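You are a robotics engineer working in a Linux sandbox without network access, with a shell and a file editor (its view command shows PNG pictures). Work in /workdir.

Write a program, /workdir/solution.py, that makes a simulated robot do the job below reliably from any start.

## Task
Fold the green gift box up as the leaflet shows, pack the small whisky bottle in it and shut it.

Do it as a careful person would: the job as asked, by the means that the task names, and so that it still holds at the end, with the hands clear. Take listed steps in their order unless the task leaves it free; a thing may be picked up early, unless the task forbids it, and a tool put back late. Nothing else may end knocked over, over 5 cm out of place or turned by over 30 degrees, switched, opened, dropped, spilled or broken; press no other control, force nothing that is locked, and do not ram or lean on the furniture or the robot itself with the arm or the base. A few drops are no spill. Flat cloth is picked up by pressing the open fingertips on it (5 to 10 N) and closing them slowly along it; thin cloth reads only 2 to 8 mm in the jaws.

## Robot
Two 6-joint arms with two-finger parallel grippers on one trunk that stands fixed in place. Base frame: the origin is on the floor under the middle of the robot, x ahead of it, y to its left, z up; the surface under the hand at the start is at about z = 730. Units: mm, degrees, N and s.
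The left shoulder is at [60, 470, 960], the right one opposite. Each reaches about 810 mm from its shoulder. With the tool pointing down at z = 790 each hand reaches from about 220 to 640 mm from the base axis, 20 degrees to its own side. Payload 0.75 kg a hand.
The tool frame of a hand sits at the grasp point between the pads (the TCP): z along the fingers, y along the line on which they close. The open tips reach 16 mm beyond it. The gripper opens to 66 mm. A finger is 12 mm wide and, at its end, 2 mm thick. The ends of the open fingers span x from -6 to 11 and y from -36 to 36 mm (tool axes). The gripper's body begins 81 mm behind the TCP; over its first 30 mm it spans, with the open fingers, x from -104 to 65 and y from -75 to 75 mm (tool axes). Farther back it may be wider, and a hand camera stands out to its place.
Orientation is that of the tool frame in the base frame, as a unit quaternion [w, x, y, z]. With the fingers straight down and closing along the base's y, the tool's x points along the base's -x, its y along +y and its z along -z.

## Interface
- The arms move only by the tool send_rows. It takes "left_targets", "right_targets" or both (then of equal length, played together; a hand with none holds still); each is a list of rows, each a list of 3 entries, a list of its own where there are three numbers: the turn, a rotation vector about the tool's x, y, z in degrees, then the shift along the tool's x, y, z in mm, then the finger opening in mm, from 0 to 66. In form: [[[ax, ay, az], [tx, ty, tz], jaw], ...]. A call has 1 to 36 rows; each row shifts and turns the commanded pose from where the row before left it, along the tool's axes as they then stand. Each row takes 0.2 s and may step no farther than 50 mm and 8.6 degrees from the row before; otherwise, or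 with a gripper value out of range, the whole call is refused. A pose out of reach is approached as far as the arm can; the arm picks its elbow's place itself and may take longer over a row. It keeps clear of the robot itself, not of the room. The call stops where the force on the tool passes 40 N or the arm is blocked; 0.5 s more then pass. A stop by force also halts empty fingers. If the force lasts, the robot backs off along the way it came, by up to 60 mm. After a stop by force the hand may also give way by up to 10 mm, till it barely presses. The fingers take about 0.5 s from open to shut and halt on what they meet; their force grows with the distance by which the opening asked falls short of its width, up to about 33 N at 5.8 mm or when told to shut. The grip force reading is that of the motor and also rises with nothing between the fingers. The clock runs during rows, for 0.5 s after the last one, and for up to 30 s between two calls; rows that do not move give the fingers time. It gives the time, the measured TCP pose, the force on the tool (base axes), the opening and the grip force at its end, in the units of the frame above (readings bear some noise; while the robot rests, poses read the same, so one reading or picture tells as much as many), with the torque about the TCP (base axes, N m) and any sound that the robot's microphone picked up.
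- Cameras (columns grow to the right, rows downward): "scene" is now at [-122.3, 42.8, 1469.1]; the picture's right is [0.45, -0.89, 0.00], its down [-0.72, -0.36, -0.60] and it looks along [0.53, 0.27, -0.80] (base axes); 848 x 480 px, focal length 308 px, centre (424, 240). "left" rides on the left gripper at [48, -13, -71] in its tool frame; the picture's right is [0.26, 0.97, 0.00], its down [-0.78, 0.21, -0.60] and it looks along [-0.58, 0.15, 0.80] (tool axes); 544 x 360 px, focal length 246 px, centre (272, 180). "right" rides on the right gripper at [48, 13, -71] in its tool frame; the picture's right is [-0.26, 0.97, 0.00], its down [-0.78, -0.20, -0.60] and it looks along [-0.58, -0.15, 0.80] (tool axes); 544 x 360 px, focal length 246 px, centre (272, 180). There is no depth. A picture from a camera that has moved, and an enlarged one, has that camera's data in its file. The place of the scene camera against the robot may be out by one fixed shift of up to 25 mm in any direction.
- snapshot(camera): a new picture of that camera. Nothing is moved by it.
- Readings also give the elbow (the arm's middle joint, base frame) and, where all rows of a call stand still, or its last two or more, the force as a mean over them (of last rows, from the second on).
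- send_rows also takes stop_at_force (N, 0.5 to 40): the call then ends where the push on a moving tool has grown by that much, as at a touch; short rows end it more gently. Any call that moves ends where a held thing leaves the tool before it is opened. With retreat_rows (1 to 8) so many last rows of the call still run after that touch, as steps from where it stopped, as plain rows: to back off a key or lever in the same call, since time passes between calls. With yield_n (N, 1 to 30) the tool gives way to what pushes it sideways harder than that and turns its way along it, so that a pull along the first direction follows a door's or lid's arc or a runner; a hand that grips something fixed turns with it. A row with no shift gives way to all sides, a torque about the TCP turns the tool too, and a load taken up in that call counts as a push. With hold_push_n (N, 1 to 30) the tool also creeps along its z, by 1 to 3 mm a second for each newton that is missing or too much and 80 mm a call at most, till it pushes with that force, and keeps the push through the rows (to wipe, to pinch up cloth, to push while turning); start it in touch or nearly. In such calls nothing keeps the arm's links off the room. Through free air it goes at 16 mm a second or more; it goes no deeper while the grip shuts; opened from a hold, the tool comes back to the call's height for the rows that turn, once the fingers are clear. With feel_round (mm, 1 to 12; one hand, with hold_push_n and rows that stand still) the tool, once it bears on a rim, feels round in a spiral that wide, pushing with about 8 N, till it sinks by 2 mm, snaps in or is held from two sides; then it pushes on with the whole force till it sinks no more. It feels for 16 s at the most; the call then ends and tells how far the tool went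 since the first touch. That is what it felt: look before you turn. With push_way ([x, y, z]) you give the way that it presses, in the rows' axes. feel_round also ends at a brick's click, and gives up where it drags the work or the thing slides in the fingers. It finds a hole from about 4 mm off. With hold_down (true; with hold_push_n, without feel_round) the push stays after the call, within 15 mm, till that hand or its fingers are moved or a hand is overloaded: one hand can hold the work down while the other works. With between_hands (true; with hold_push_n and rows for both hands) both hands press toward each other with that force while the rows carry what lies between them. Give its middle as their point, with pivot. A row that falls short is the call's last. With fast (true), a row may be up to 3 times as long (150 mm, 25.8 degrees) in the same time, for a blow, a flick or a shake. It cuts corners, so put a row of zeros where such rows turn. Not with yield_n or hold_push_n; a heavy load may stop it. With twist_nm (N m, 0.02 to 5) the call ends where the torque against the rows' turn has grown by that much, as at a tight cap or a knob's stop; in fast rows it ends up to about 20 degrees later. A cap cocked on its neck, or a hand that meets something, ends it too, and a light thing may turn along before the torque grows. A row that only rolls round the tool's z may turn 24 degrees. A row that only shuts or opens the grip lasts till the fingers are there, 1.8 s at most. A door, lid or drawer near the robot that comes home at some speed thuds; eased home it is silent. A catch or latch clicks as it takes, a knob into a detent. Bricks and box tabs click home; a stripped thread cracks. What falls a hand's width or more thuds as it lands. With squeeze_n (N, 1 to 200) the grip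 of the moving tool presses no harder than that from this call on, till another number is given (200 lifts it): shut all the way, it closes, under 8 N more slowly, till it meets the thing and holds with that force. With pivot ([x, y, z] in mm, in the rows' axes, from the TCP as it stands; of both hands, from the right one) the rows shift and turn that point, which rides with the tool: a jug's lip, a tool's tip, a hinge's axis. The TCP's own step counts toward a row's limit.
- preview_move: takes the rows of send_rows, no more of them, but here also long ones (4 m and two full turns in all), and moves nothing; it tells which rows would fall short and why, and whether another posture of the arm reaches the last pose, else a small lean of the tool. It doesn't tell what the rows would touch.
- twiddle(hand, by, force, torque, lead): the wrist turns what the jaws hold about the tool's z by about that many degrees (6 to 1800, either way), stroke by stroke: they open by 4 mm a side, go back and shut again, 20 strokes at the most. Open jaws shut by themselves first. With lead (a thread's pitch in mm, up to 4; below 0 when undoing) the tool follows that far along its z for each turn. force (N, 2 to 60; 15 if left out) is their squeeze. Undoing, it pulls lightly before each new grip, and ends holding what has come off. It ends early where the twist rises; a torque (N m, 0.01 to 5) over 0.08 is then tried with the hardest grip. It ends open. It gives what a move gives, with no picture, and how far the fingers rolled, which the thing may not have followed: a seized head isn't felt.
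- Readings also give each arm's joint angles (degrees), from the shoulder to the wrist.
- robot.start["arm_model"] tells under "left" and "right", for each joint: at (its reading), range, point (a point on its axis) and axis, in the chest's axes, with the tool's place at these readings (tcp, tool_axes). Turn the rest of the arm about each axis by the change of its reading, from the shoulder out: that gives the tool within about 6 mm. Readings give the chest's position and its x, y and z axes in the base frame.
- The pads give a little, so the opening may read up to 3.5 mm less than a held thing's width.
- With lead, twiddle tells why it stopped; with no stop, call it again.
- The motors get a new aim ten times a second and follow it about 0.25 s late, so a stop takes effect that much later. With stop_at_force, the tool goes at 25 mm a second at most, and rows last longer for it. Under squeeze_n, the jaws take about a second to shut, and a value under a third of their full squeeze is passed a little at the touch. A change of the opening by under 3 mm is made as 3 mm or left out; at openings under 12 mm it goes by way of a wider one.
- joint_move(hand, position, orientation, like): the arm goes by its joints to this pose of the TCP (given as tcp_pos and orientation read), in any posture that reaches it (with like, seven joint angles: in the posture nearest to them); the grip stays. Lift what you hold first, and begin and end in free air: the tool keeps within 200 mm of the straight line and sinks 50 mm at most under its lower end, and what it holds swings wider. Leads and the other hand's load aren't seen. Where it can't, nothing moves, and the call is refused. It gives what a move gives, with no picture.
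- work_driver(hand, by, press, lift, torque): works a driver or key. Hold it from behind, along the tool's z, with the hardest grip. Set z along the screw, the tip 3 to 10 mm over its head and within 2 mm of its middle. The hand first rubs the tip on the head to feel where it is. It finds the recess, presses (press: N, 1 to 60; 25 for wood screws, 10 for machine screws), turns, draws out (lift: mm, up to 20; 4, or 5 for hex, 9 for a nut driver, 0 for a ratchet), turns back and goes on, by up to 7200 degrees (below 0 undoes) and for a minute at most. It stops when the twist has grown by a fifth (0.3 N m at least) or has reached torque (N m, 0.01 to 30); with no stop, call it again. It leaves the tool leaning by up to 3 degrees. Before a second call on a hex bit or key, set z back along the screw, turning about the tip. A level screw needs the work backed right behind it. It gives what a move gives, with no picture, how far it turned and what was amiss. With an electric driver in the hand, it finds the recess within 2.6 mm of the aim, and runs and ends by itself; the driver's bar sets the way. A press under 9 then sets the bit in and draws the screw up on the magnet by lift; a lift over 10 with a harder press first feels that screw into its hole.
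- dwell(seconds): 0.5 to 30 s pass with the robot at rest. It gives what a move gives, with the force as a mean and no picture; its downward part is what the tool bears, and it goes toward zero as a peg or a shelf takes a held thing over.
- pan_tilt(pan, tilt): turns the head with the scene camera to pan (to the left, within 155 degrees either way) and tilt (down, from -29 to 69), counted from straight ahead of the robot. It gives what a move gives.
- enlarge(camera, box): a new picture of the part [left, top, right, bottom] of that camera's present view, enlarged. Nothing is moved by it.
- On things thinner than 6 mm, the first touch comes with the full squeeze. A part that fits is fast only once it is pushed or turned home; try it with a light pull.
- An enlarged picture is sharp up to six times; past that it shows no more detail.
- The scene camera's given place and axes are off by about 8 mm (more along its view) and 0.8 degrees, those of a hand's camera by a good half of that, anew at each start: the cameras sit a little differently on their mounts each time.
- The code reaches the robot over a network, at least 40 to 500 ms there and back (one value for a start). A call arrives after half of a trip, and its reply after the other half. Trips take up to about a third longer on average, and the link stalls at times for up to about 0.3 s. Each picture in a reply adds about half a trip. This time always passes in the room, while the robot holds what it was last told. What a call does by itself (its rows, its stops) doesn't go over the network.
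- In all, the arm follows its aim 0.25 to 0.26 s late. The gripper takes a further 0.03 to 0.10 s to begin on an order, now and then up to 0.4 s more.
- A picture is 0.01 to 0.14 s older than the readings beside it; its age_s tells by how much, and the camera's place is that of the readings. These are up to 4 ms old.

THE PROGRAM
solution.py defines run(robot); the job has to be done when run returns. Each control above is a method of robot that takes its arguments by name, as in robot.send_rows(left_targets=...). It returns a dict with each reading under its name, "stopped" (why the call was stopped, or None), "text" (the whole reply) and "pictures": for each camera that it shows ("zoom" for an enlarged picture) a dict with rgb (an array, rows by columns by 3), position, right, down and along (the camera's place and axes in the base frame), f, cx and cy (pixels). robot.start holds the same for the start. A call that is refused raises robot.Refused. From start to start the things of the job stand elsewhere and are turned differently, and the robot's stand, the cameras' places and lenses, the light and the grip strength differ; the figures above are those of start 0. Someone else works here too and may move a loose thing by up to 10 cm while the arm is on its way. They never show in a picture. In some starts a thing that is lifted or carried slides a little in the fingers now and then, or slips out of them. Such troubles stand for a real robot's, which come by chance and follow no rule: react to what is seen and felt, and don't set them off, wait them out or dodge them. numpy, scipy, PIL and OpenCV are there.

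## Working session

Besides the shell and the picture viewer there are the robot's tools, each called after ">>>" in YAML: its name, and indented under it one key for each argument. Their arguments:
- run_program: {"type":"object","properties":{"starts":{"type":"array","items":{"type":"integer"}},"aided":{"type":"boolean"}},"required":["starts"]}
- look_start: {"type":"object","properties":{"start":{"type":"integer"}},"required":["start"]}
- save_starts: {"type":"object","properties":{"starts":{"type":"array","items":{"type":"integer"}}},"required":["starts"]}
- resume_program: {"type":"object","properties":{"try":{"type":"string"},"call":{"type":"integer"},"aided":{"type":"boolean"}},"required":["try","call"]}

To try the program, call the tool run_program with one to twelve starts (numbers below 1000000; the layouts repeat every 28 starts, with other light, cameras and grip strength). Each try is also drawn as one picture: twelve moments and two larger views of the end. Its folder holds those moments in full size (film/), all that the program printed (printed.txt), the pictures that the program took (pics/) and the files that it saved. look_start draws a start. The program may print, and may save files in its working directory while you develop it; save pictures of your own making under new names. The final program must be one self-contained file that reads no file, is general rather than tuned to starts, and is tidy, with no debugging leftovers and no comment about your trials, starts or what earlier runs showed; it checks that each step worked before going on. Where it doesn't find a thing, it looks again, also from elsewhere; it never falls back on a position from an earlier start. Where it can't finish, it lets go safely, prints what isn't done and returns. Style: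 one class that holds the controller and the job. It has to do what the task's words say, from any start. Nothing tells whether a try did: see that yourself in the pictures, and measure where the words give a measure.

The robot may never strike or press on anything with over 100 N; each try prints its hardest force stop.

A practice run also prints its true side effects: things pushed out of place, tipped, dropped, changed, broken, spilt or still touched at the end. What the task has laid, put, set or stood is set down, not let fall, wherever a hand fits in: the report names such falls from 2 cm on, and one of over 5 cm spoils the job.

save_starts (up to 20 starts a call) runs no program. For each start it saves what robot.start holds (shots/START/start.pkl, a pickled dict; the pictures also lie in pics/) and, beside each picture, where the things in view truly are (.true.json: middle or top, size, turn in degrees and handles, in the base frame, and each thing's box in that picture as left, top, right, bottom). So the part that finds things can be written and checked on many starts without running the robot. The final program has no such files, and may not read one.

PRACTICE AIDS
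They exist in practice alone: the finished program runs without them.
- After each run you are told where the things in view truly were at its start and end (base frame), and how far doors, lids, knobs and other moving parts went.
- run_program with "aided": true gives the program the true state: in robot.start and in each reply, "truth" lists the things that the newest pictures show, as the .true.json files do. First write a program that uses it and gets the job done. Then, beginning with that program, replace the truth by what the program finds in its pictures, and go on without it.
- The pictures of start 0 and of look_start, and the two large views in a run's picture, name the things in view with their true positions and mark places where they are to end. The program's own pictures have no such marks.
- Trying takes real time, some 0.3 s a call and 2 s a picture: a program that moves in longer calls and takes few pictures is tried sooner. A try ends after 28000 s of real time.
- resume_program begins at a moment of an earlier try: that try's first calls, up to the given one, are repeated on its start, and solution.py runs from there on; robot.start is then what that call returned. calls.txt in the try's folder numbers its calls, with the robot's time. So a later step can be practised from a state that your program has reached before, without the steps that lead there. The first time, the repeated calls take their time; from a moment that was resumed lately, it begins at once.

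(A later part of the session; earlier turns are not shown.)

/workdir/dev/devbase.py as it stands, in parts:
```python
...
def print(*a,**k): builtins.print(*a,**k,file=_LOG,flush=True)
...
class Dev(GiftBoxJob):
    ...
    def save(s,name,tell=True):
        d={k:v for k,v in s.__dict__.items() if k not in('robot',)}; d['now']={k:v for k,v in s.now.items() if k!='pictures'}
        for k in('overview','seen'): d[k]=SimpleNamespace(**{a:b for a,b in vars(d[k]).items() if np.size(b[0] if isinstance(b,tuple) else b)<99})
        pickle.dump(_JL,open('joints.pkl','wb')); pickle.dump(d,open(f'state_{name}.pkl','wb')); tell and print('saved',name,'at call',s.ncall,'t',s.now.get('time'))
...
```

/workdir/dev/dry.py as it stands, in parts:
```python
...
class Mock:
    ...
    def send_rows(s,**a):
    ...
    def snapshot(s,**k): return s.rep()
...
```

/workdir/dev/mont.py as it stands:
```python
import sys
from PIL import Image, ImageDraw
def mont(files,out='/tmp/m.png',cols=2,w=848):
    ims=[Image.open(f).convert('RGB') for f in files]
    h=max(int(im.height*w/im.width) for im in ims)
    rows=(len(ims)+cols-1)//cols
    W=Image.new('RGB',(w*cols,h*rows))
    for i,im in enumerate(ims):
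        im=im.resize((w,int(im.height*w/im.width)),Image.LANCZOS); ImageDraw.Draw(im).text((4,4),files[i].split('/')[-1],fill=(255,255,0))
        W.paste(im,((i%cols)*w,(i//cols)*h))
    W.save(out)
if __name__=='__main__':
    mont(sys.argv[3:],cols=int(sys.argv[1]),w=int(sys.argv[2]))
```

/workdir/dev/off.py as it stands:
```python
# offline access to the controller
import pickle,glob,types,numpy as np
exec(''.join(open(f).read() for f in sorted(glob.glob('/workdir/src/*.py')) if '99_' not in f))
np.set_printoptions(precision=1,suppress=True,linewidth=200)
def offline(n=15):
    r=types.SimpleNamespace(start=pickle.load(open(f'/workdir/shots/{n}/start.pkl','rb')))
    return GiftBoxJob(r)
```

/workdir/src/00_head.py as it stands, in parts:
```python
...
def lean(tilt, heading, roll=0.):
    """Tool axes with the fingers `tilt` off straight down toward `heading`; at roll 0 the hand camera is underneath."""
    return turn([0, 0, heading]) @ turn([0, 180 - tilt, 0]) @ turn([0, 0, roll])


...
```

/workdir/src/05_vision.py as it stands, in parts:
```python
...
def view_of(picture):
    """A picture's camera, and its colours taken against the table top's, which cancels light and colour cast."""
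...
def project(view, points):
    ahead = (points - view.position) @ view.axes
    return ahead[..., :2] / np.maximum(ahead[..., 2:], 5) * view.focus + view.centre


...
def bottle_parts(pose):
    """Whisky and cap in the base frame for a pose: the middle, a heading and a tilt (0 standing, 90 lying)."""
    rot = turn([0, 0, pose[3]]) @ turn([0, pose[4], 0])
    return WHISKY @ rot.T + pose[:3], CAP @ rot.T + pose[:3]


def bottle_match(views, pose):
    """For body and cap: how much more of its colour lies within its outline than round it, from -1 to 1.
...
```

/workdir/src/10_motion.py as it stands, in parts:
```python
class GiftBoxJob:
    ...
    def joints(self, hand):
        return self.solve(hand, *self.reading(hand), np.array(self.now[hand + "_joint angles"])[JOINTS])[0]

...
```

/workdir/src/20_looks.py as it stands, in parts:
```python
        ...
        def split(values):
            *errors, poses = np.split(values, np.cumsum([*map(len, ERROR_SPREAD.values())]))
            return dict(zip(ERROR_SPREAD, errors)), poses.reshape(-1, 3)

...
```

```bash
cd /workdir && for s in 66 63 60; do echo == $s; grep -v send_rows runs/065_start$s/calls.txt | awk '{printf "%s%s ",$1,substr($4,1,1)}' | cut -c1-700; echo; ls runs/065_start$s/pics | grep png | sed 's/_\(.\).*/\1/' | tr '\n' ' ' | cut -c1-740; echo; done; ls -la --time-style=full-iso runs/065_start63 runs/065_start63/pics/72* runs/065_start63/pics/003*
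```

```text
== 66
1p 3s 4e 6s 8s 11s 13s 15s 18s 20s 22s 24s 26s 28e 29s 30s 32e 33s 44s 46e 47s 51e 55s 57e 58s 61e 68s 70e 71s 73e 80e 85e 92e 100e 108e 116e 118e 120s 122s 125s 127s 129s 132s 134s 136s 138s 140s 142e 143s 148e 174e 175s 176s 178e 196e 197s 198s 200e 205e 224e 225s 226s 228e 232e 243e 244s 245s 247e 251e 256e 258e 262e 273e 284e 285s 286s 288e 292e 301e 312e 313s 314s 316e 338e 339s 340s 342e 349e 354e 356e 379e 380s 381s 382e 383s 384s 386e 393e 398e 400e 404e 415e 416s 417s 419e 423e 435e 436s 437s 439e 442e 454e 455s 456s 457s 459e 460s 466e 470e 471e 477e 479e 483e 488e 510e 511s 512s 

000l 000r 000s 003s 004z 007l 009l 014l 017l 020l 024r 027r 030r 033r 036r 039z 040s 041s 043z 044l 059s 061z 062l 067z 072s 074z 075l 079z 087s 089z 090l 092z 100z 106z 114z 124z 133z 142z 144z 147l 149l 153l 155l 157l 161r 163r 166r 168r 170r 173z 174s 179z 208z 209l 210r 212z 232z 233l 234r 237z 242z 262z 263l 264r 267z 271z 283z 284l 285r 287z 291z 297z 299z 303z 315z 327z 328l 329r 331z 335z 345z 357z 358l 359r 361z 384z 385l 386r 388z 396z 401z 403z 427z 428l 429r 430z 431l 432r 434z 442z 447z 449z 453z 465z 466l 467r 469z 473z 486z 487l 488r 490z 493z 505z 506l 508r 509s 511z 512l 518z 522z 523z 529z 531z 535z 541z 563z 564l 565r 

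== 63
1p 3s 4e 6s 8s 11s 13s 15s 18s 20s 22s 24s 26s 28e 29s 30s 32e 33s 44s 46e 47s 50e 57s 59e 60s 62e 70e 75e 84e 92e 103e 111e 117e 122e 124e 126s 128s 131s 133s 135s 138s 140s 142s 144s 147s 149e 150s 155e 176e 177s 178s 180e 200e 201s 202s 204e 210e 228e 229s 230s 232e 240e 249e 259e 260s 261s 263e 268e 276e 286e 287s 288s 290e 311e 312s 313s 315e 319e 324e 326e 345e 346s 347s 348e 349s 350s 352e 356e 361e 363e 370e 383e 384s 385s 387e 393e 404e 405s 406s 408e 413e 426e 427s 428s 429s 431e 432s 434e 438e 439e 440s 441s 450e 451e 452s 453s 455e 459e 464e 465s 467e 468s 470e 477s 479e 480s 486e 490e 491e 492s 493s 495e 500e 505e 506s 508e 509s 515e 519s 521e 522s 524e 525s 531e 535s 537e 538s 

000l 000r 000s 003s 004z 007l 009l 013l 016l 019l 023r 025r 028r 031r 034r 037z 038s 039s 041z 042l 057s 059z 060l 064z 072s 074z 075l 077z 086z 092z 103z 113z 125z 134z 141z 147z 149z 151l 154l 157l 160l 162l 166r 168r 170r 173r 176r 178z 179s 184z 208z 209l 210r 212z 234z 235l 236r 238z 245z 264z 265l 266r 268z 277z 287z 298z 299l 300r 302z 307z 316z 327z 328l 329r 331z 354z 355l 356r 358z 362z 367z 369z 389z 390l 391r 392z 394l 395r 397z 401z 406z 408z 415z 429z 430l 431r 433z 439z 451z 452l 453r 455z 460z 474z 475l 476r 477s 479z 480l 482z 486z 487z 488l 489r 498z 499z 500l 501r 504z 508z 513z 514s 516z 517l 519z 526s 528z 529l 535z 539z 540z 541l 542r 544z 549z 554z 555s 557z 558l 564z 568s 570z 571l 573z 574l 580z 584s 586z 

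== 60
1p 3s 4e 6s 8s 11s 13s 15s 18s 20s 22s 24s 26s 28e 29s 30s 32e 33s 43s 45e 46s 50e 57s 59e 60s 62e 67e 72e 79e 87e 89e 91s 93s 96s 98s 100s 103s 105s 107s 109s 112s 114e 115s 119e 138e 139s 140s 142e 163e 164s 165s 167e 172e 189e 190s 191s 193e 198e 203e 205e 211e 219e 229e 230s 231s 233e 238e 246e 256e 257s 258s 260e 279e 280s 281s 283e 301e 302s 303s 304e 305s 306s 308e 312e 317e 319e 324e 336e 337s 338s 340e 345e 356e 357s 358s 360e 366e 377e 378s 379s 380s 382e 383s 386e 390e 391e 397e 399e 404e 408e 425e 426s 427s 

000l 000r 000s 003s 004z 007l 009l 013l 016l 019l 023r 026r 029r 031r 034r 037z 038s 039s 041z 042l 056s 058z 059l 064z 072s 074z 075l 077z 083z 089z 097z 107z 109z 112l 114l 118l 120l 123l 126r 129r 131r 134r 137r 140z 141s 145z 167z 168l 169r 171z 195z 196l 197r 199z 204z 223z 224l 225r 227z 233z 238z 240z 246z 255z 266z 267l 268r 270z 276z 285z 295z 296l 297r 300z 320z 321l 322r 324z 344z 345l 346r 347z 348l 349r 351z 355z 360z 362z 368z 380z 381l 382r 385z 390z 401z 402l 403r 406z 412z 423z 424l 425r 426s 428z 429l 432z 436z 437z 443z 445z 450z 455z 472z 473l 474r 

-rw-r--r-- 1 agent agent    197 1970-01-01 00:00:00.000000000 +0000 runs/065_start63/pics/003_scene.json
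-rw-r--r-- 1 agent agent 675155 1970-01-01 00:00:00.000000000 +0000 runs/065_start63/pics/003_scene.png
-rw-r--r-- 1 agent agent    198 1970-01-01 00:00:00.000000000 +0000 runs/065_start63/pics/720_zoom.json
-rw-r--r-- 1 agent agent 628603 1970-01-01 00:00:00.000000000 +0000 runs/065_start63/pics/720_zoom.png
-rw-r--r-- 1 agent agent    195 1970-01-01 00:00:00.000000000 +0000 runs/065_start63/pics/721_left.json
-rw-r--r-- 1 agent agent 277762 1970-01-01 00:00:00.000000000 +0000 runs/065_start63/pics/721_left.png
-rw-r--r-- 1 agent agent    198 1970-01-01 00:00:00.000000000 +0000 runs/065_start63/pics/722_zoom.json
-rw-r--r-- 1 agent agent 624797 1970-01-01 00:00:00.000000000 +0000 runs/065_start63/pics/722_zoom.png

runs/065_start63:
total 1500
drwxr-xr-x   4 agent agent    4096 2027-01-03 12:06:13.880178244 +0000 .
drwxr-xr-x 131 agent agent    4096 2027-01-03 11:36:00.508101759 +0000 ..
-rw-r--r--   1 agent agent   14485 1970-01-01 00:00:00.000000000 +0000 calls.txt
drwxr-xr-x   2 agent agent    4096 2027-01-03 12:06:13.820178242 +0000 film
-rw-r--r--   1 agent agent 1397994 1970-01-01 00:00:00.000000000 +0000 film.png
drwxr-xr-x   2 agent agent   20480 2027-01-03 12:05:37.805708209 +0000 pics
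-rw-r--r--   1 agent agent     980 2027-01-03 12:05:38.088176734 +0000 printed.txt
-rw-r--r--   1 agent agent   81062 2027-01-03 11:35:31.464661114 +0000 solution.py
```

```bash
cd /workdir && sed -n 226,243p runs/065_start66/calls.txt | tr '\n' ';'; echo;  sed -n 256,273p runs/065_start66/calls.txt | tr '\n' ';'; echo; sed -n 429,450p runs/065_start63/calls.txt | tr '\n' ';'; cp solution.py bak/solution_065.py; cat build.sh
cat > solution.py <<'E'
import numpy as np
def run(robot):
    def show(r,tag):
        t=[x for x in r.get('truth',[]) if x['name'].endswith('bottle')]
        print(tag,r['time'],r['left_tcp_pos'],r['left_grip_width'],r['left_gripper_force'],[(x['centre'],x['tilt']) for x in t],r.get('stopped'))
    show(robot.snapshot(camera='left'),'start')
    for k,(d,n) in enumerate((([0,0,-4],4),([0,-14,0],10),([0,0,-14],3),([0,0,0],5),([0,10,0],5),([0,-10,0],5))):
        r=robot.send_rows(left_targets=[[[0,0,0],d,0]]*n); print(r['stopped'],[l for l in r['text'].split('\n') if 'slid' in l or 'heard' in l])
        show(robot.snapshot(camera='left'),k)
E
```

```text
226 539.7 s snapshot;227 548.4 s send_rows;228 548.8 s enlarge;229 551.9 s send_rows;230 553.4 s send_rows;231 555.1 s send_rows;232 555.5 s enlarge;233 561.4 s send_rows;234 562.6 s send_rows;235 568.2 s send_rows;236 569.6 s send_rows;237 571.7 s send_rows;238 575.2 s send_rows;239 579.0 s send_rows;240 580.7 s send_rows;241 584.2 s send_rows;242 586.8 s send_rows;243 587.3 s enlarge;
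256 615.8 s enlarge;257 618.5 s send_rows;258 618.9 s enlarge;259 622.0 s send_rows;260 623.5 s send_rows;261 625.1 s send_rows;262 625.5 s enlarge;263 631.6 s send_rows;264 632.8 s send_rows;265 634.0 s send_rows;266 635.2 s send_rows;267 636.4 s send_rows;268 642.0 s send_rows;269 644.7 s send_rows;270 647.9 s send_rows;271 651.3 s send_rows;272 655.5 s send_rows;273 656.0 s enlarge;
429 852.1 s snapshot;430 855.2 s send_rows;431 855.3 s enlarge;432 855.4 s snapshot;433 858.4 s send_rows;434 858.5 s enlarge;435 860.3 s send_rows;436 861.7 s send_rows;437 868.3 s send_rows;438 868.3 s enlarge;439 868.7 s enlarge;440 868.8 s snapshot;441 868.9 s snapshot;442 877.1 s send_rows;443 883.9 s send_rows;444 885.2 s send_rows;445 887.6 s send_rows;446 889.0 s send_rows;447 890.4 s send_rows;448 892.3 s send_rows;449 896.1 s send_rows;450 896.2 s enlarge;#!/bin/bash
# ./build.sh dev/exp.py  -> solution.py with dev helpers;  ./build.sh final -> clean program
cd /workdir
if [ "$1" = final ]; then cat src/*.py > solution.py; else cat $(ls src/*.py | grep -v 99_) dev/devbase.py "$@" > solution.py; fi
python3 -m py_compile solution.py
```

>>> resume_program:
  try: "065_start63"
  call: 436
  aided: true

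```text
start 63: the program crashed; ended at 862 s after 1 calls; force stops 0; side effects: gift bottle is still touched; picture: runs/066_start63/film.png
truly, at the start (base frame, mm): green gift box middle [394.0, -163.0, 731.0], turned -25.0 degrees; small whisky bottle middle [400.0, 105.0, 796.0], turned 4.0 degrees; green gift box inside top [395.0, -159.0, 732.0], turned -25.0 degrees; green gift box right front ear middle [455.0, -268.0, 731.0], turned to -0.0 degrees (shut 90.0, open 0.0); green gift box left lid wing middle [375.0, 6.0, 731.0], turned to 0.0 degrees (shut 90.0, open 0.0); green gift box right inner wall middle [528.0, -225.0, 731.0], turned to 0.0 degrees (shut 90.0, open 0.0); green gift box right wall top middle [507.0, -215.0, 731.0], turned to 0.0 degrees (shut 90.0, open 0.0); green gift box right outer wall middle [486.0, -205.0, 731.0], turned to -0.0 degrees (shut 90.0, open 0.0); green gift box front wall middle [364.0, -228.0, 731.0], turned to 0.0 degrees (shut 90.0, open 0.0); green gift box left back ear middle [333.0, -57.0, 731.0], turned to 0.0 degrees (shut 90.0, open 0.0); green gift box tuck flap middle [482.0, 29.0, 731.0], turned to -0.0 degrees (shut 90.0, open 0.0); green gift box lid middle [454.0, -33.0, 731.0], turned to -0.0 degrees (shut 90.0, open 0.0); brass finial middle [313.0, 280.0, 743.0], turned 90.0 degrees; end post middle [496.0, 255.0, 753.0], turned 90.0 degrees; green gift box right back ear middle [514.0, -141.0, 731.0], turned to 0.0 degrees (shut 90.0, open 0.0); green gift box back wall middle [424.0, -97.0, 731.0], turned to -0.0 degrees (shut 90.0, open 0.0)
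truly, at the end (base frame, mm): green gift box middle [399.0, -14.0, 731.0], turned -89.0 degrees; small whisky bottle middle [564.0, 148.0, 745.0], turned 9.0 degrees; green gift box inside top [403.0, -14.0, 732.0], turned -89.0 degrees; end post middle [496.0, 255.0, 753.0], turned 90.0 degrees; green gift box left lid wing middle [466.0, 60.0, 825.0], turned to 90.2 degrees (shut 90.0, open 0.0); end post middle [496.0, 335.0, 753.0], turned 90.0 degrees; green gift box left wall top middle [398.0, 65.0, 773.0], turned to 87.8 degrees (shut 90.0, open 0.0); green gift box left inner wall middle [398.0, 62.0, 753.0], turned to 91.1 degrees (shut 90.0, open 0.0); green gift box lid middle [478.0, -13.0, 815.0], turned to -33.0 degrees (shut 90.0, open 0.0); green gift box back wall middle [450.0, -13.0, 752.0], turned to 89.7 degrees (shut 90.0, open 0.0); green gift box tuck flap middle [499.0, -13.0, 873.0], turned to 52.3 degrees (shut 90.0, open 0.0); green gift box right lid wing middle [467.0, -85.0, 825.0], turned to 92.3 degrees (shut 90.0, open 0.0); green gift box right wall top middle [400.0, -92.0, 773.0], turned to 90.0 degrees (shut 90.0, open 0.0); green gift box right outer wall middle [400.0, -95.0, 752.0], turned to 89.3 degrees (shut 90.0, open 0.0); red staff t-shirt middle [745.0, -24.0, 776.0], its own corners (two of the hem, then the upper outer ends) [[646.0, 19.0, 732.0], [678.0, 0.0, 731.0], [647.0, -64.0, 761.0], [649.0, -50.0, 734.0]], the middle of its top edge [803.0, -45.0, 809.0], 12% lying open; green gift box right inner wall middle [400.0, -89.0, 753.0], turned to 89.0 degrees (shut 90.0, open 0.0)
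truly, parts that move: green gift box right front ear turns from 90 (shut) to 0 (open) degrees: -0 at the start, -74.1 to 159.8 on the way, 89.4 at the end; green gift box left lid wing turns from 90 (shut) to 0 (open) degrees: 0 at the start, 0 to 171.5 on the way, 90.2 at the end; green gift box right inner wall turns from 90 (shut) to 0 (open) degrees: 0 at the start, -1.6 to 107.4 on the way, 89 at the end; green gift box right wall top turns from 90 (shut) to 0 (open) degrees: 0 at the start, -1.7 to 102.7 on the way, 90 at the end; green gift box right outer wall turns from 90 (shut) to 0 (open) degrees: -0 at the start, -0.1 to 90.5 on the way, 89.3 at the end; green gift box front wall turns from 90 (shut) to 0 (open) degrees: 0 at the start, 0 to 162.4 on the way, 89.5 at the end; green gift box left back ear turns from 90 (shut) to 0 (open) degrees: 0 at the start, -53.8 to 164.4 on the way, 89.4 at the end; green gift box tuck flap turns from 90 (shut) to 0 (open) degrees: -0 at the start, -0 to 105.1 on the way, 52.3 at the end
Traceback (most recent call last):
  File "solution.py", line 6, in run
    show(robot.snapshot(camera='left'),'start')
    ~~~~^^^^^^^^^^^^^^^^^^^^^^^^^^^^^^^^^^^^^^^
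  File "solution.py", line 5, in show
    print(tag,r['time'],r['left_tcp_pos'],r['left_grip_width'],r['left_gripper_force'],[(x['centre'],x['tilt']) for x in t],r.get('stopped'))
              ~^^^^^^^^
KeyError: 'time'
```

```bash
cd /workdir && cat > solution.py <<'E'
import numpy as np
def run(robot):
    now=dict(robot.start)
    def show(tag):
        r={**now,**robot.snapshot(camera='left')}
        t=[x for x in r.get('truth',[]) if x['name'].endswith('bottle')]
        print(tag,r.get('time'),r['left_tcp_pos'],r['left_grip_width'],r['left_gripper_force'],[(x['centre'],x['tilt']) for x in t])
    show('start')
    for k,(d,n) in enumerate((([0,0,-4],4),([0,-14,0],10),([0,0,-14],3),([0,0,0],5),([0,-10,0],4),([0,10,0],4))):
        r=robot.send_rows(left_targets=[[[0,0,0],d,0]]*n); now.update(r); print(r['stopped'],[l for l in r['text'].split('\n') if 'slid' in l or 'heard' in l])
        show(k)
E
```

```text
(no output)
```

>>> resume_program:
  try: "065_start63"
  call: 436
  aided: true

```text
start 63: the program ran to its end; ended at 872 s after 13 calls; force stops 0; side effects: gift bottle is still touched; picture: runs/067_start63/film.png
truly, at the start (base frame, mm): green gift box middle [394.0, -163.0, 731.0], turned -25.0 degrees; small whisky bottle middle [400.0, 105.0, 796.0], turned 4.0 degrees; green gift box inside top [395.0, -159.0, 732.0], turned -25.0 degrees; green gift box right front ear middle [455.0, -268.0, 731.0], turned to -0.0 degrees (shut 90.0, open 0.0); green gift box left lid wing middle [375.0, 6.0, 731.0], turned to 0.0 degrees (shut 90.0, open 0.0); green gift box right inner wall middle [528.0, -225.0, 731.0], turned to 0.0 degrees (shut 90.0, open 0.0); green gift box right wall top middle [507.0, -215.0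, 731.0], turned to 0.0 degrees (shut 90.0, open 0.0); green gift box right outer wall middle [486.0, -205.0, 731.0], turned to -0.0 degrees (shut 90.0, open 0.0); green gift box front wall middle [364.0, -228.0, 731.0], turned to 0.0 degrees (shut 90.0, open 0.0); green gift box left back ear middle [333.0, -57.0, 731.0], turned to 0.0 degrees (shut 90.0, open 0.0); green gift box tuck flap middle [482.0, 29.0, 731.0], turned to -0.0 degrees (shut 90.0, open 0.0); green gift box lid middle [454.0, -33.0, 731.0], turned to -0.0 degrees (shut 90.0, open 0.0); brass finial middle [313.0, 280.0, 743.0], turned 90.0 degrees; end post middle [496.0, 255.0, 753.0], turned 90.0 degrees; green gift box right back ear middle [514.0, -141.0, 731.0], turned to 0.0 degrees (shut 90.0, open 0.0); green gift box back wall middle [424.0, -97.0, 731.0], turned to -0.0 degrees (shut 90.0, open 0.0)
truly, at the end (base frame, mm): green gift box middle [346.0, -54.0, 731.0], turned -69.0 degrees; small whisky bottle middle [424.0, 131.0, 799.0], turned 10.0 degrees; green gift box inside top [349.0, -53.0, 732.0], turned -69.0 degrees; green gift box left lid wing middle [381.0, 37.0, 826.0], turned to 90.2 degrees (shut 90.0, open 0.0); end post middle [496.0, 255.0, 753.0], turned 90.0 degrees; green gift box left wall top middle [317.0, 19.0, 773.0], turned to 87.8 degrees (shut 90.0, open 0.0); green gift box left outer wall middle [316.0, 22.0, 752.0], turned to 89.3 degrees (shut 90.0, open 0.0); green gift box lid middle [418.0, -26.0, 816.0], turned to -31.0 degrees (shut 90.0, open 0.0); green gift box left inner wall middle [318.0, 17.0, 753.0], turned to 91.1 degrees (shut 90.0, open 0.0); green gift box tuck flap middle [436.0, -19.0, 875.0], turned to 52.3 degrees (shut 90.0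, open 0.0); brass finial middle [313.0, 280.0, 743.0], turned 90.0 degrees; green gift box back wall middle [393.0, -35.0, 752.0], turned to 89.7 degrees (shut 90.0, open 0.0); end post middle [496.0, 335.0, 753.0], turned 90.0 degrees; green gift box right lid wing middle [433.0, -97.0, 826.0], turned to 92.3 degrees (shut 90.0, open 0.0); green gift box right wall top middle [374.0, -127.0, 773.0], turned to 90.0 degrees (shut 90.0, open 0.0); brass finial middle [313.0, 350.0, 743.0], turned 90.0 degrees
truly, parts that move: green gift box right front ear turns from 90 (shut) to 0 (open) degrees: -0 at the start, -0 to -0 on the way, -0 at the end; green gift box left lid wing turns from 90 (shut) to 0 (open) degrees: 0 at the start, 0 to 90.2 on the way, 90.2 at the end; green gift box right inner wall turns from 90 (shut) to 0 (open) degrees: 0 at the start, 0 to 89 on the way, 89 at the end; green gift box right wall top turns from 90 (shut) to 0 (open) degrees: 0 at the start, 0 to 90 on the way, 90 at the end; green gift box right outer wall turns from 90 (shut) to 0 (open) degrees: -0 at the start, -0 to 89.3 on the way, 89.3 at the end; green gift box front wall turns from 90 (shut) to 0 (open) degrees: 0 at the start, 0 to 89.5 on the way, 89.5 at the end; green gift box left back ear turns from 90 (shut) to 0 (open) degrees: 0 at the start, 0 to 0 on the way, 0 at the end; green gift box tuck flap turns from 90 (shut) to 0 (open) degrees: -0 at the start, -0 to 52.3 on the way, 52.3 at the end
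start 861.7 [561.3, 161.2, 750.5] 56.9 27.2 [([564.0, 148.0, 745.0], 90)]
None []
0 863.2 [558.7, 162.8, 751.9] 56.9 27.2 [([561.0, 150.0, 746.0], 91)]
None []
1 865.8 [426.0, 143.9, 752.4] 56.9 27.1 [([429.0, 133.0, 747.0], 91)]
None []
2 867.1 [425.0, 144.7, 794.5] 56.9 27.4 [([428.0, 134.0, 789.0], 91)]
None []
3 868.8 [424.8, 144.9, 794.4] 56.9 27.0 [([428.0, 134.0, 788.0], 91)]
None []
4 870.2 [385.0, 136.9, 794.9] 56.9 27.2 [([389.0, 126.0, 789.0], 91)]
None []
5 871.7 [420.2, 142.2, 805.0] 56.9 27.4 [([424.0, 131.0, 799.0], 91)]
```

```bash
cd /workdir && cp bak/solution_065.py solution.py && cat > /tmp/a.py <<'E'
exec(open('/workdir/dev/off.py').read())
import json
from PIL import Image
def load(f):
    d=json.load(open(f[:-4]+'.json')); d['rgb']=np.array(Image.open(f).convert('RGB')); return view_of(d)
j=offline(7); ims=[]
for f in sorted(glob.glob('runs/067_start63/pics/*left.png'))[-7:]+['runs/065_start63/pics/488_left.png']:
    v=load(f)
    place,axes=j.arm['left'].lens
    R=lean(0,-90); v.position=R@place; v.axes=R@axes
    p0=np.array([0,-14,10,-90,90.])
    for k in range(3):
        r=minimize(lambda p:-bottle_match([v],p)@[2,1],p0,method='Nelder-Mead',options={'initial_simplex':np.r_[[p0],p0+np.diag([5,5,-5,5,10])]}); p0=r.x
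    print(f[-14:],r.x,round(r.fun,2))
    im=np.array(Image.open(f).convert('RGB'))
    for pts in bottle_parts(r.x): cv2.polylines(im,[cv2.convexHull(np.int32(project(v,pts)))],True,(255,255,255))
    ims.append(im)
Image.fromarray(np.vstack([np.hstack([ims[0],ims[3]]),np.hstack(ims[-2:])])).save('/tmp/m.png')
E
python3 /tmp/a.py
```

```text
s/490_left.png [  5.6 -21.6  10.7 -88.8  91.6] -1.88
s/492_left.png [  5.3 -16.3  13.4 -89.3  91.8] -1.91
s/494_left.png [  4.4 -18.9  13.7 -88.4  93.5] -1.85
s/496_left.png [  3.8 -18.8  13.  -88.7  92.5] -2.01
s/498_left.png [  4.  -18.9  14.1 -88.9  93.5] -2.04
s/500_left.png [  3.6 -18.7  13.4 -88.9  91.8] -1.91
s/502_left.png [  3.7 -18.9  13.4 -88.7  93.2] -2.03
s/488_left.png [  5.6 -23.2  -3.6 -87.2  92.1] -2.03
```

View /tmp/m.png

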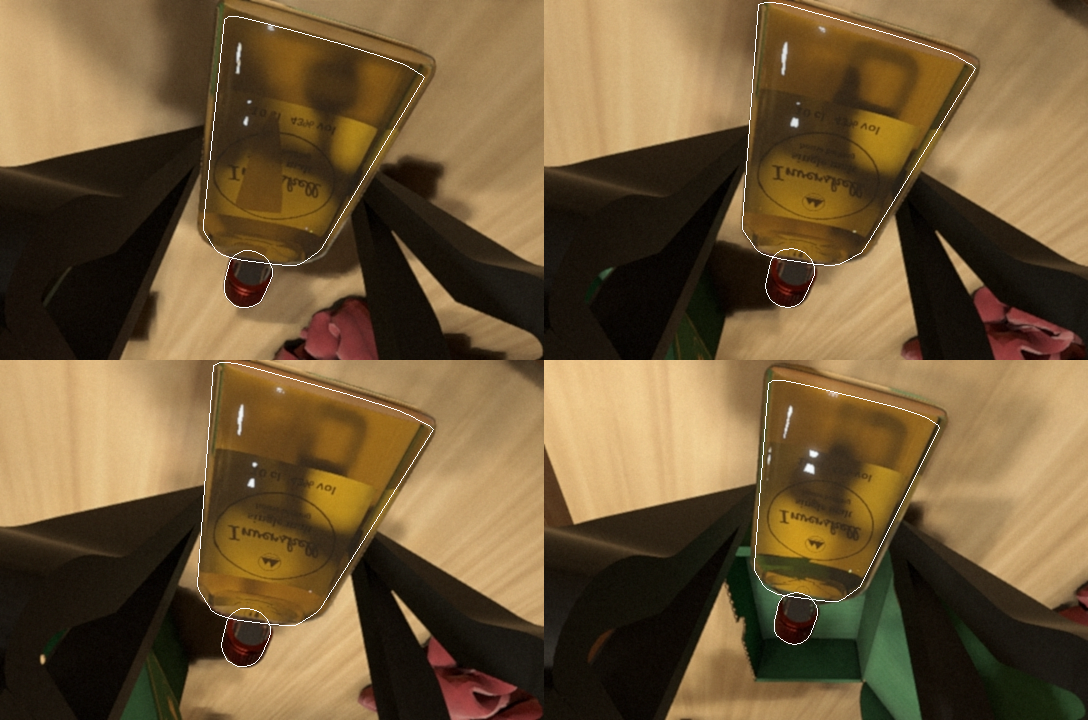

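```bash
cd /workdir; cat > solution.py <<'E'
import numpy as np
def run(robot):
    r=robot.start
    for h in('left','right'): print(h,*[r[h+k] for k in('_tcp_pos','_force','_torque','_grip_width','_joint angles')])
    robot.enlarge(camera='scene',box=[310,165,510,278]); robot.snapshot(camera='left'); robot.snapshot(camera='right')
E
```

```text
(no output)
```

>>> resume_program:
  try: "065_start66"
  call: 235
  aided: true

```text
start 66: the program ran to its end; ended at 571 s after 3 calls; force stops 0; side effects: gift box right front ear is still touched; gift box left inner is still touched; picture: runs/068_start66/film.png
truly, at the start (base frame, mm): green gift box middle [414.0, -186.0, 731.0], turned -112.0 degrees; small whisky bottle middle [459.0, 106.0, 796.0], turned 29.0 degrees; green gift box inside top [417.0, -188.0, 732.0], turned -112.0 degrees; green gift box left front ear middle [386.0, -67.0, 731.0], turned to -0.0 degrees (shut 90.0, open 0.0); green gift box right front ear middle [311.0, -252.0, 731.0], turned to -0.0 degrees (shut 90.0, open 0.0); green gift box left inner wall middle [470.0, -49.0, 731.0], turned to 0.0 degrees (shut 90.0, open 0.0); green gift box right outer wall middle [375.0, -281.0, 731.0], turned to -0.0 degrees (shut 90.0, open 0.0); green gift box right wall top middle [366.0, -302.0, 731.0], turned to 0.0 degrees (shut 90.0, open 0.0); green gift box left wall top middle [461.0, -70.0, 731.0], turned to 0.0 degrees (shut 90.0, open 0.0); green gift box front wall middle [347.0, -159.0, 731.0], turned to 0.0 degrees (shut 90.0, open 0.0); green gift box right inner wall middle [357.0, -323.0, 731.0], turned to 0.0 degrees (shut 90.0, open 0.0); green gift box left outer wall middle [452.0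, -92.0, 731.0], turned to -0.0 degrees (shut 90.0, open 0.0); green gift box right back ear middle [441.0, -305.0, 731.0], turned to 0.0 degrees (shut 90.0, open 0.0); green gift box back wall middle [480.0, -214.0, 731.0], turned to -0.0 degrees (shut 90.0, open 0.0); brass finial middle [313.0, 330.0, 743.0], turned 90.0 degrees; end post middle [496.0, 305.0, 753.0], turned 90.0 degrees
truly, at the end (base frame, mm): green gift box middle [429.0, -38.0, 736.0], turned -81.0 degrees; small whisky bottle middle [559.0, 179.0, 744.0], turned 1.0 degrees; green gift box inside top [432.0, -37.0, 737.0], turned -81.0 degrees; green gift box left inner wall middle [406.0, 108.0, 731.0], turned to 0.1 degrees (shut 90.0, open 0.0); green gift box right front ear middle [413.0, -136.0, 754.0], turned to 37.5 degrees (shut 90.0, open 0.0); green gift box left wall top middle [409.0, 86.0, 731.0], turned to -0.2 degrees (shut 90.0, open 0.0); green gift box left outer wall middle [413.0, 63.0, 731.0], turned to 3.8 degrees (shut 90.0, open 0.0); green gift box right outer wall middle [444.0, -138.0, 736.0], turned to -18.4 degrees (shut 90.0, open 0.0); green gift box right wall top middle [448.0, -160.0, 731.0], turned to 14.5 degrees (shut 90.0, open 0.0); green gift box right inner wall middle [451.0, -182.0, 731.0], turned to 0.6 degrees (shut 90.0, open 0.0); green gift box left front ear middle [358.0, 47.0, 754.0], turned to -46.4 degrees (shut 90.0, open 0.0); green gift box left back ear middle [476.0, 66.0, 752.0], turned to -44.2 degrees (shut 90.0, open 0.0); green gift box left lid wing middle [456.0, 61.0, 824.0], turned to 0.0 degrees (shut 90.0, open 0.0); green gift box front wall middle [387.0, -43.0, 755.0], turned to 115.7 degrees (shut 90.0, open 0.0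); green gift box right back ear middle [505.0, -119.0, 764.0], turned to -44.2 degrees (shut 90.0, open 0.0); green gift box right lid wing middle [483.0, -111.0, 836.0], turned to -1.0 degrees (shut 90.0, open 0.0)
truly, parts that move: green gift box left front ear turns from 90 (shut) to 0 (open) degrees: -0 at the start, -82 to -0 on the way, -46.4 at the end; green gift box right front ear turns from 90 (shut) to 0 (open) degrees: -0 at the start, -82 to 37.5 on the way, 37.5 at the end; green gift box left inner wall turns from 90 (shut) to 0 (open) degrees: 0 at the start, 0 to 0.5 on the way, 0.1 at the end; green gift box right outer wall turns from 90 (shut) to 0 (open) degrees: -0 at the start, -18.4 to 0.1 on the way, -18.4 at the end; green gift box right wall top turns from 90 (shut) to 0 (open) degrees: 0 at the start, 0 to 14.5 on the way, 14.5 at the end; green gift box left wall top turns from 90 (shut) to 0 (open) degrees: 0 at the start, -0.4 to 0.5 on the way, -0.2 at the end; green gift box front wall turns from 90 (shut) to 0 (open) degrees: 0 at the start, 0 to 164.8 on the way, 115.7 at the end; green gift box right inner wall turns from 90 (shut) to 0 (open) degrees: 0 at the start, 0 to 0.6 on the way, 0.6 at the end
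left [401.5, 111.4, 746.9] [-4.3, 8.6, 24.1] [0.19, -0.36, 0.66] 65.2 [39.0, 39.2, 0.0, 100.6, 42.7, 28.0, -86.8]
right [373.5, -148.3, 748.6] [-10.5, -30.4, 19.0] [0.01, -0.35, -0.59] 41.4 [27.8, 40.3, 0.0, 117.1, 97.9, 44.2, -151.5]
```

```bash
cd /workdir && cp bak/solution_065.py solution.py; python3 dev/mont.py 2 840 $(ls runs/068_start66/pics/*.png | tail -3)
```

```text
(no output)
```

View /tmp/m.png

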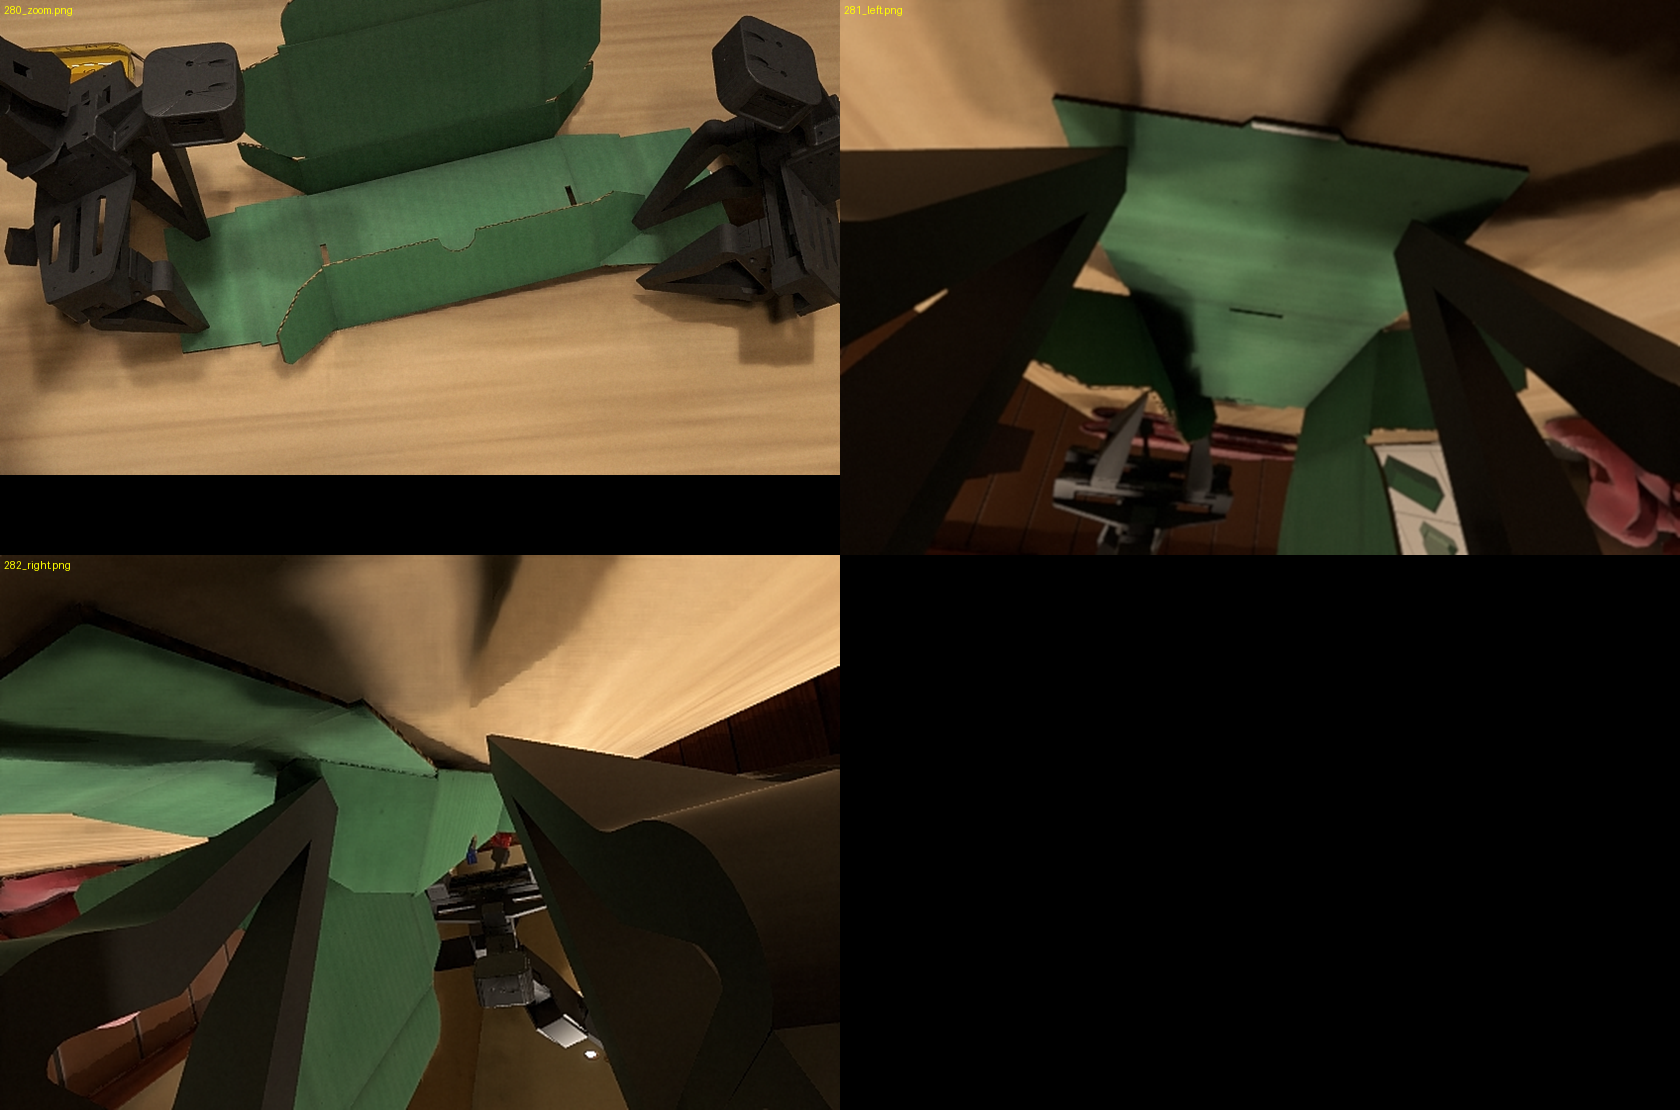

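```bash
cd /workdir && python3 - <<'E'
import pickle,glob,numpy as np,collections
np.set_printoptions(precision=1,suppress=True,linewidth=200)
D=collections.defaultdict(list)
for f in sorted(glob.glob('runs/06[0-4]_*/joints.pkl')+glob.glob('runs/05[6-9]_*/joints.pkl')):
    L=[e for e in pickle.load(open(f,'rb')) if e['by'][0]=='fold_flap']
    for k,e in enumerate(L):
        D[e['by'][1],k%3].append((np.linalg.norm(e['miss']),np.linalg.norm(e['F'])))
for k,v in D.items(): print(k,len(v),np.percentile(v,[50,90,99,100],axis=0).T.ravel())
E
grep -h "rfe:-\|rfe:" runs/062_*/log.txt | grep -o "front:[0-9/]* lfe:[-0-9/]* rfe:[-0-9/]*"
```

```text
('fold_ears', 0) 156 [1.4 2.5 3.5 3.9 6.4 8.  9.1 9.4]
('fold_ears', 1) 156 [1.2 2.3 3.3 4.5 6.7 8.4 9.3 9.7]
('fold_ears', 2) 156 [1.6 2.4 3.4 4.  7.2 8.6 9.6 9.8]
('fold_wing', 0) 70 [1.7 2.5 3.3 3.6 8.1 8.8 9.4 9.7]
('fold_wing', 1) 70 [ 3.6  4.8  5.6  5.9  8.1  9.6 10.4 10.5]
('fold_wing', 2) 70 [1.7 2.7 3.9 4.7 7.5 8.2 8.6 9. ]
front:99/95 lfe:-43/-42 rfe:-43/-42
front:98/94 lfe:-41/-41 rfe:-41/-41
front:90/86 lfe:-32/-35 rfe:-35/-35
front:101/96 lfe:-45/-44 rfe:-44/-44
front:99/95 lfe:-42/-42 rfe:-43/-42
```

```bash
cd /workdir && grep -H "still" runs/06[0-4]_*/log.txt | sed 's/runs\///; s/\/log.txt//' | paste - - | awk '{$1=$1};1' | python3 -c "
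import sys,re
n=0
for l in sys.stdin:
    m=re.findall(r'\] ([-0-9.]+) \[([^\]]*)\]',l)
    v=[(float(a),[float(x) for x in b.split()]) for a,b in m]
    n+=1
    if any(a<.1 or abs(b[0])+abs(b[1])>7 for a,b in v): print(l.split()[0],[(a,b[:2]) for a,b in v])
print(n)"; cat dev/stubs.py; cat dev/sub.py; cat dev/e30.py dev/e35.py
```

```text
061_start30:#408 [(0.0, [41.8, -33.0]), (0.0, [0.3, -0.1])]
061_start30:#422 [(0.431, [-2.3, -0.4]), (0.07, [-0.4, 0.9])]
061_start34:#455 [(0.0, [27.5, -37.2]), (0.0, [-0.6, 1.3])]
061_start34:#467 [(0.31, [-2.3, -0.1]), (0.063, [1.0, 3.2])]
062_start20:#49 [(0.0, [8.5, -0.2]), (0.0, [6.1, 2.4])]
57
def _fb(s):
    if s.bottle is None: b=s.robot.bottle; s.bottle=np.r_[b['centre'],b['yaw']+90,0]
    s.robot.bottle=None
    ax=G['lean'](0,-90); s.play({'left':s.swing('left',s.within_reach('left',np.r_[s.bottle[:2],925]+45*ax[:,0],ax),ax,66.)})
D.find_bottle=_fb; D.check_still=lambda s:None; D.check_grasp=lambda s,a,b:None
_lay=D.lay_bottle
def _l(s): _lay(s); s.bottle=np.r_[np.array([405,s.place[1]/2+238,745])+79*G['lean'](90,-115)[:,2],-115,90]
D.lay_bottle=_l
G['work_spot']=lambda v,b:np.array(eval(os.environ.get('SPOT','392,15')),float)
G['fit_bottle']=lambda v,p:(1,p)
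D.check_bottle_still=lambda s:None
G['project']=lambda v,p:p; G['sample']=lambda a,b:np.zeros(1)
def sub(p,*pairs):
    p='/workdir/src/'+[f for f in __import__('os').listdir('/workdir/src') if f.startswith(p)][0] if p[0].isdigit() else p
    s=open(p).read()
    for a,b in zip(pairs[::2],pairs[1::2]):
        assert s.count(a)==1,(p,a,s.count(a)); s=s.replace(a,b)
    open(p,'w').write(s)
def run(robot):
    Dev(robot).stages()
def run(robot):
    j=Dev(robot); j.VERBOSE=('fold_front','lift_back','bend_back','fold_ears','roll_side','fold_wing','fold_tuck','pack_bottle','shut_lid','slide_box'); j.stages()
```

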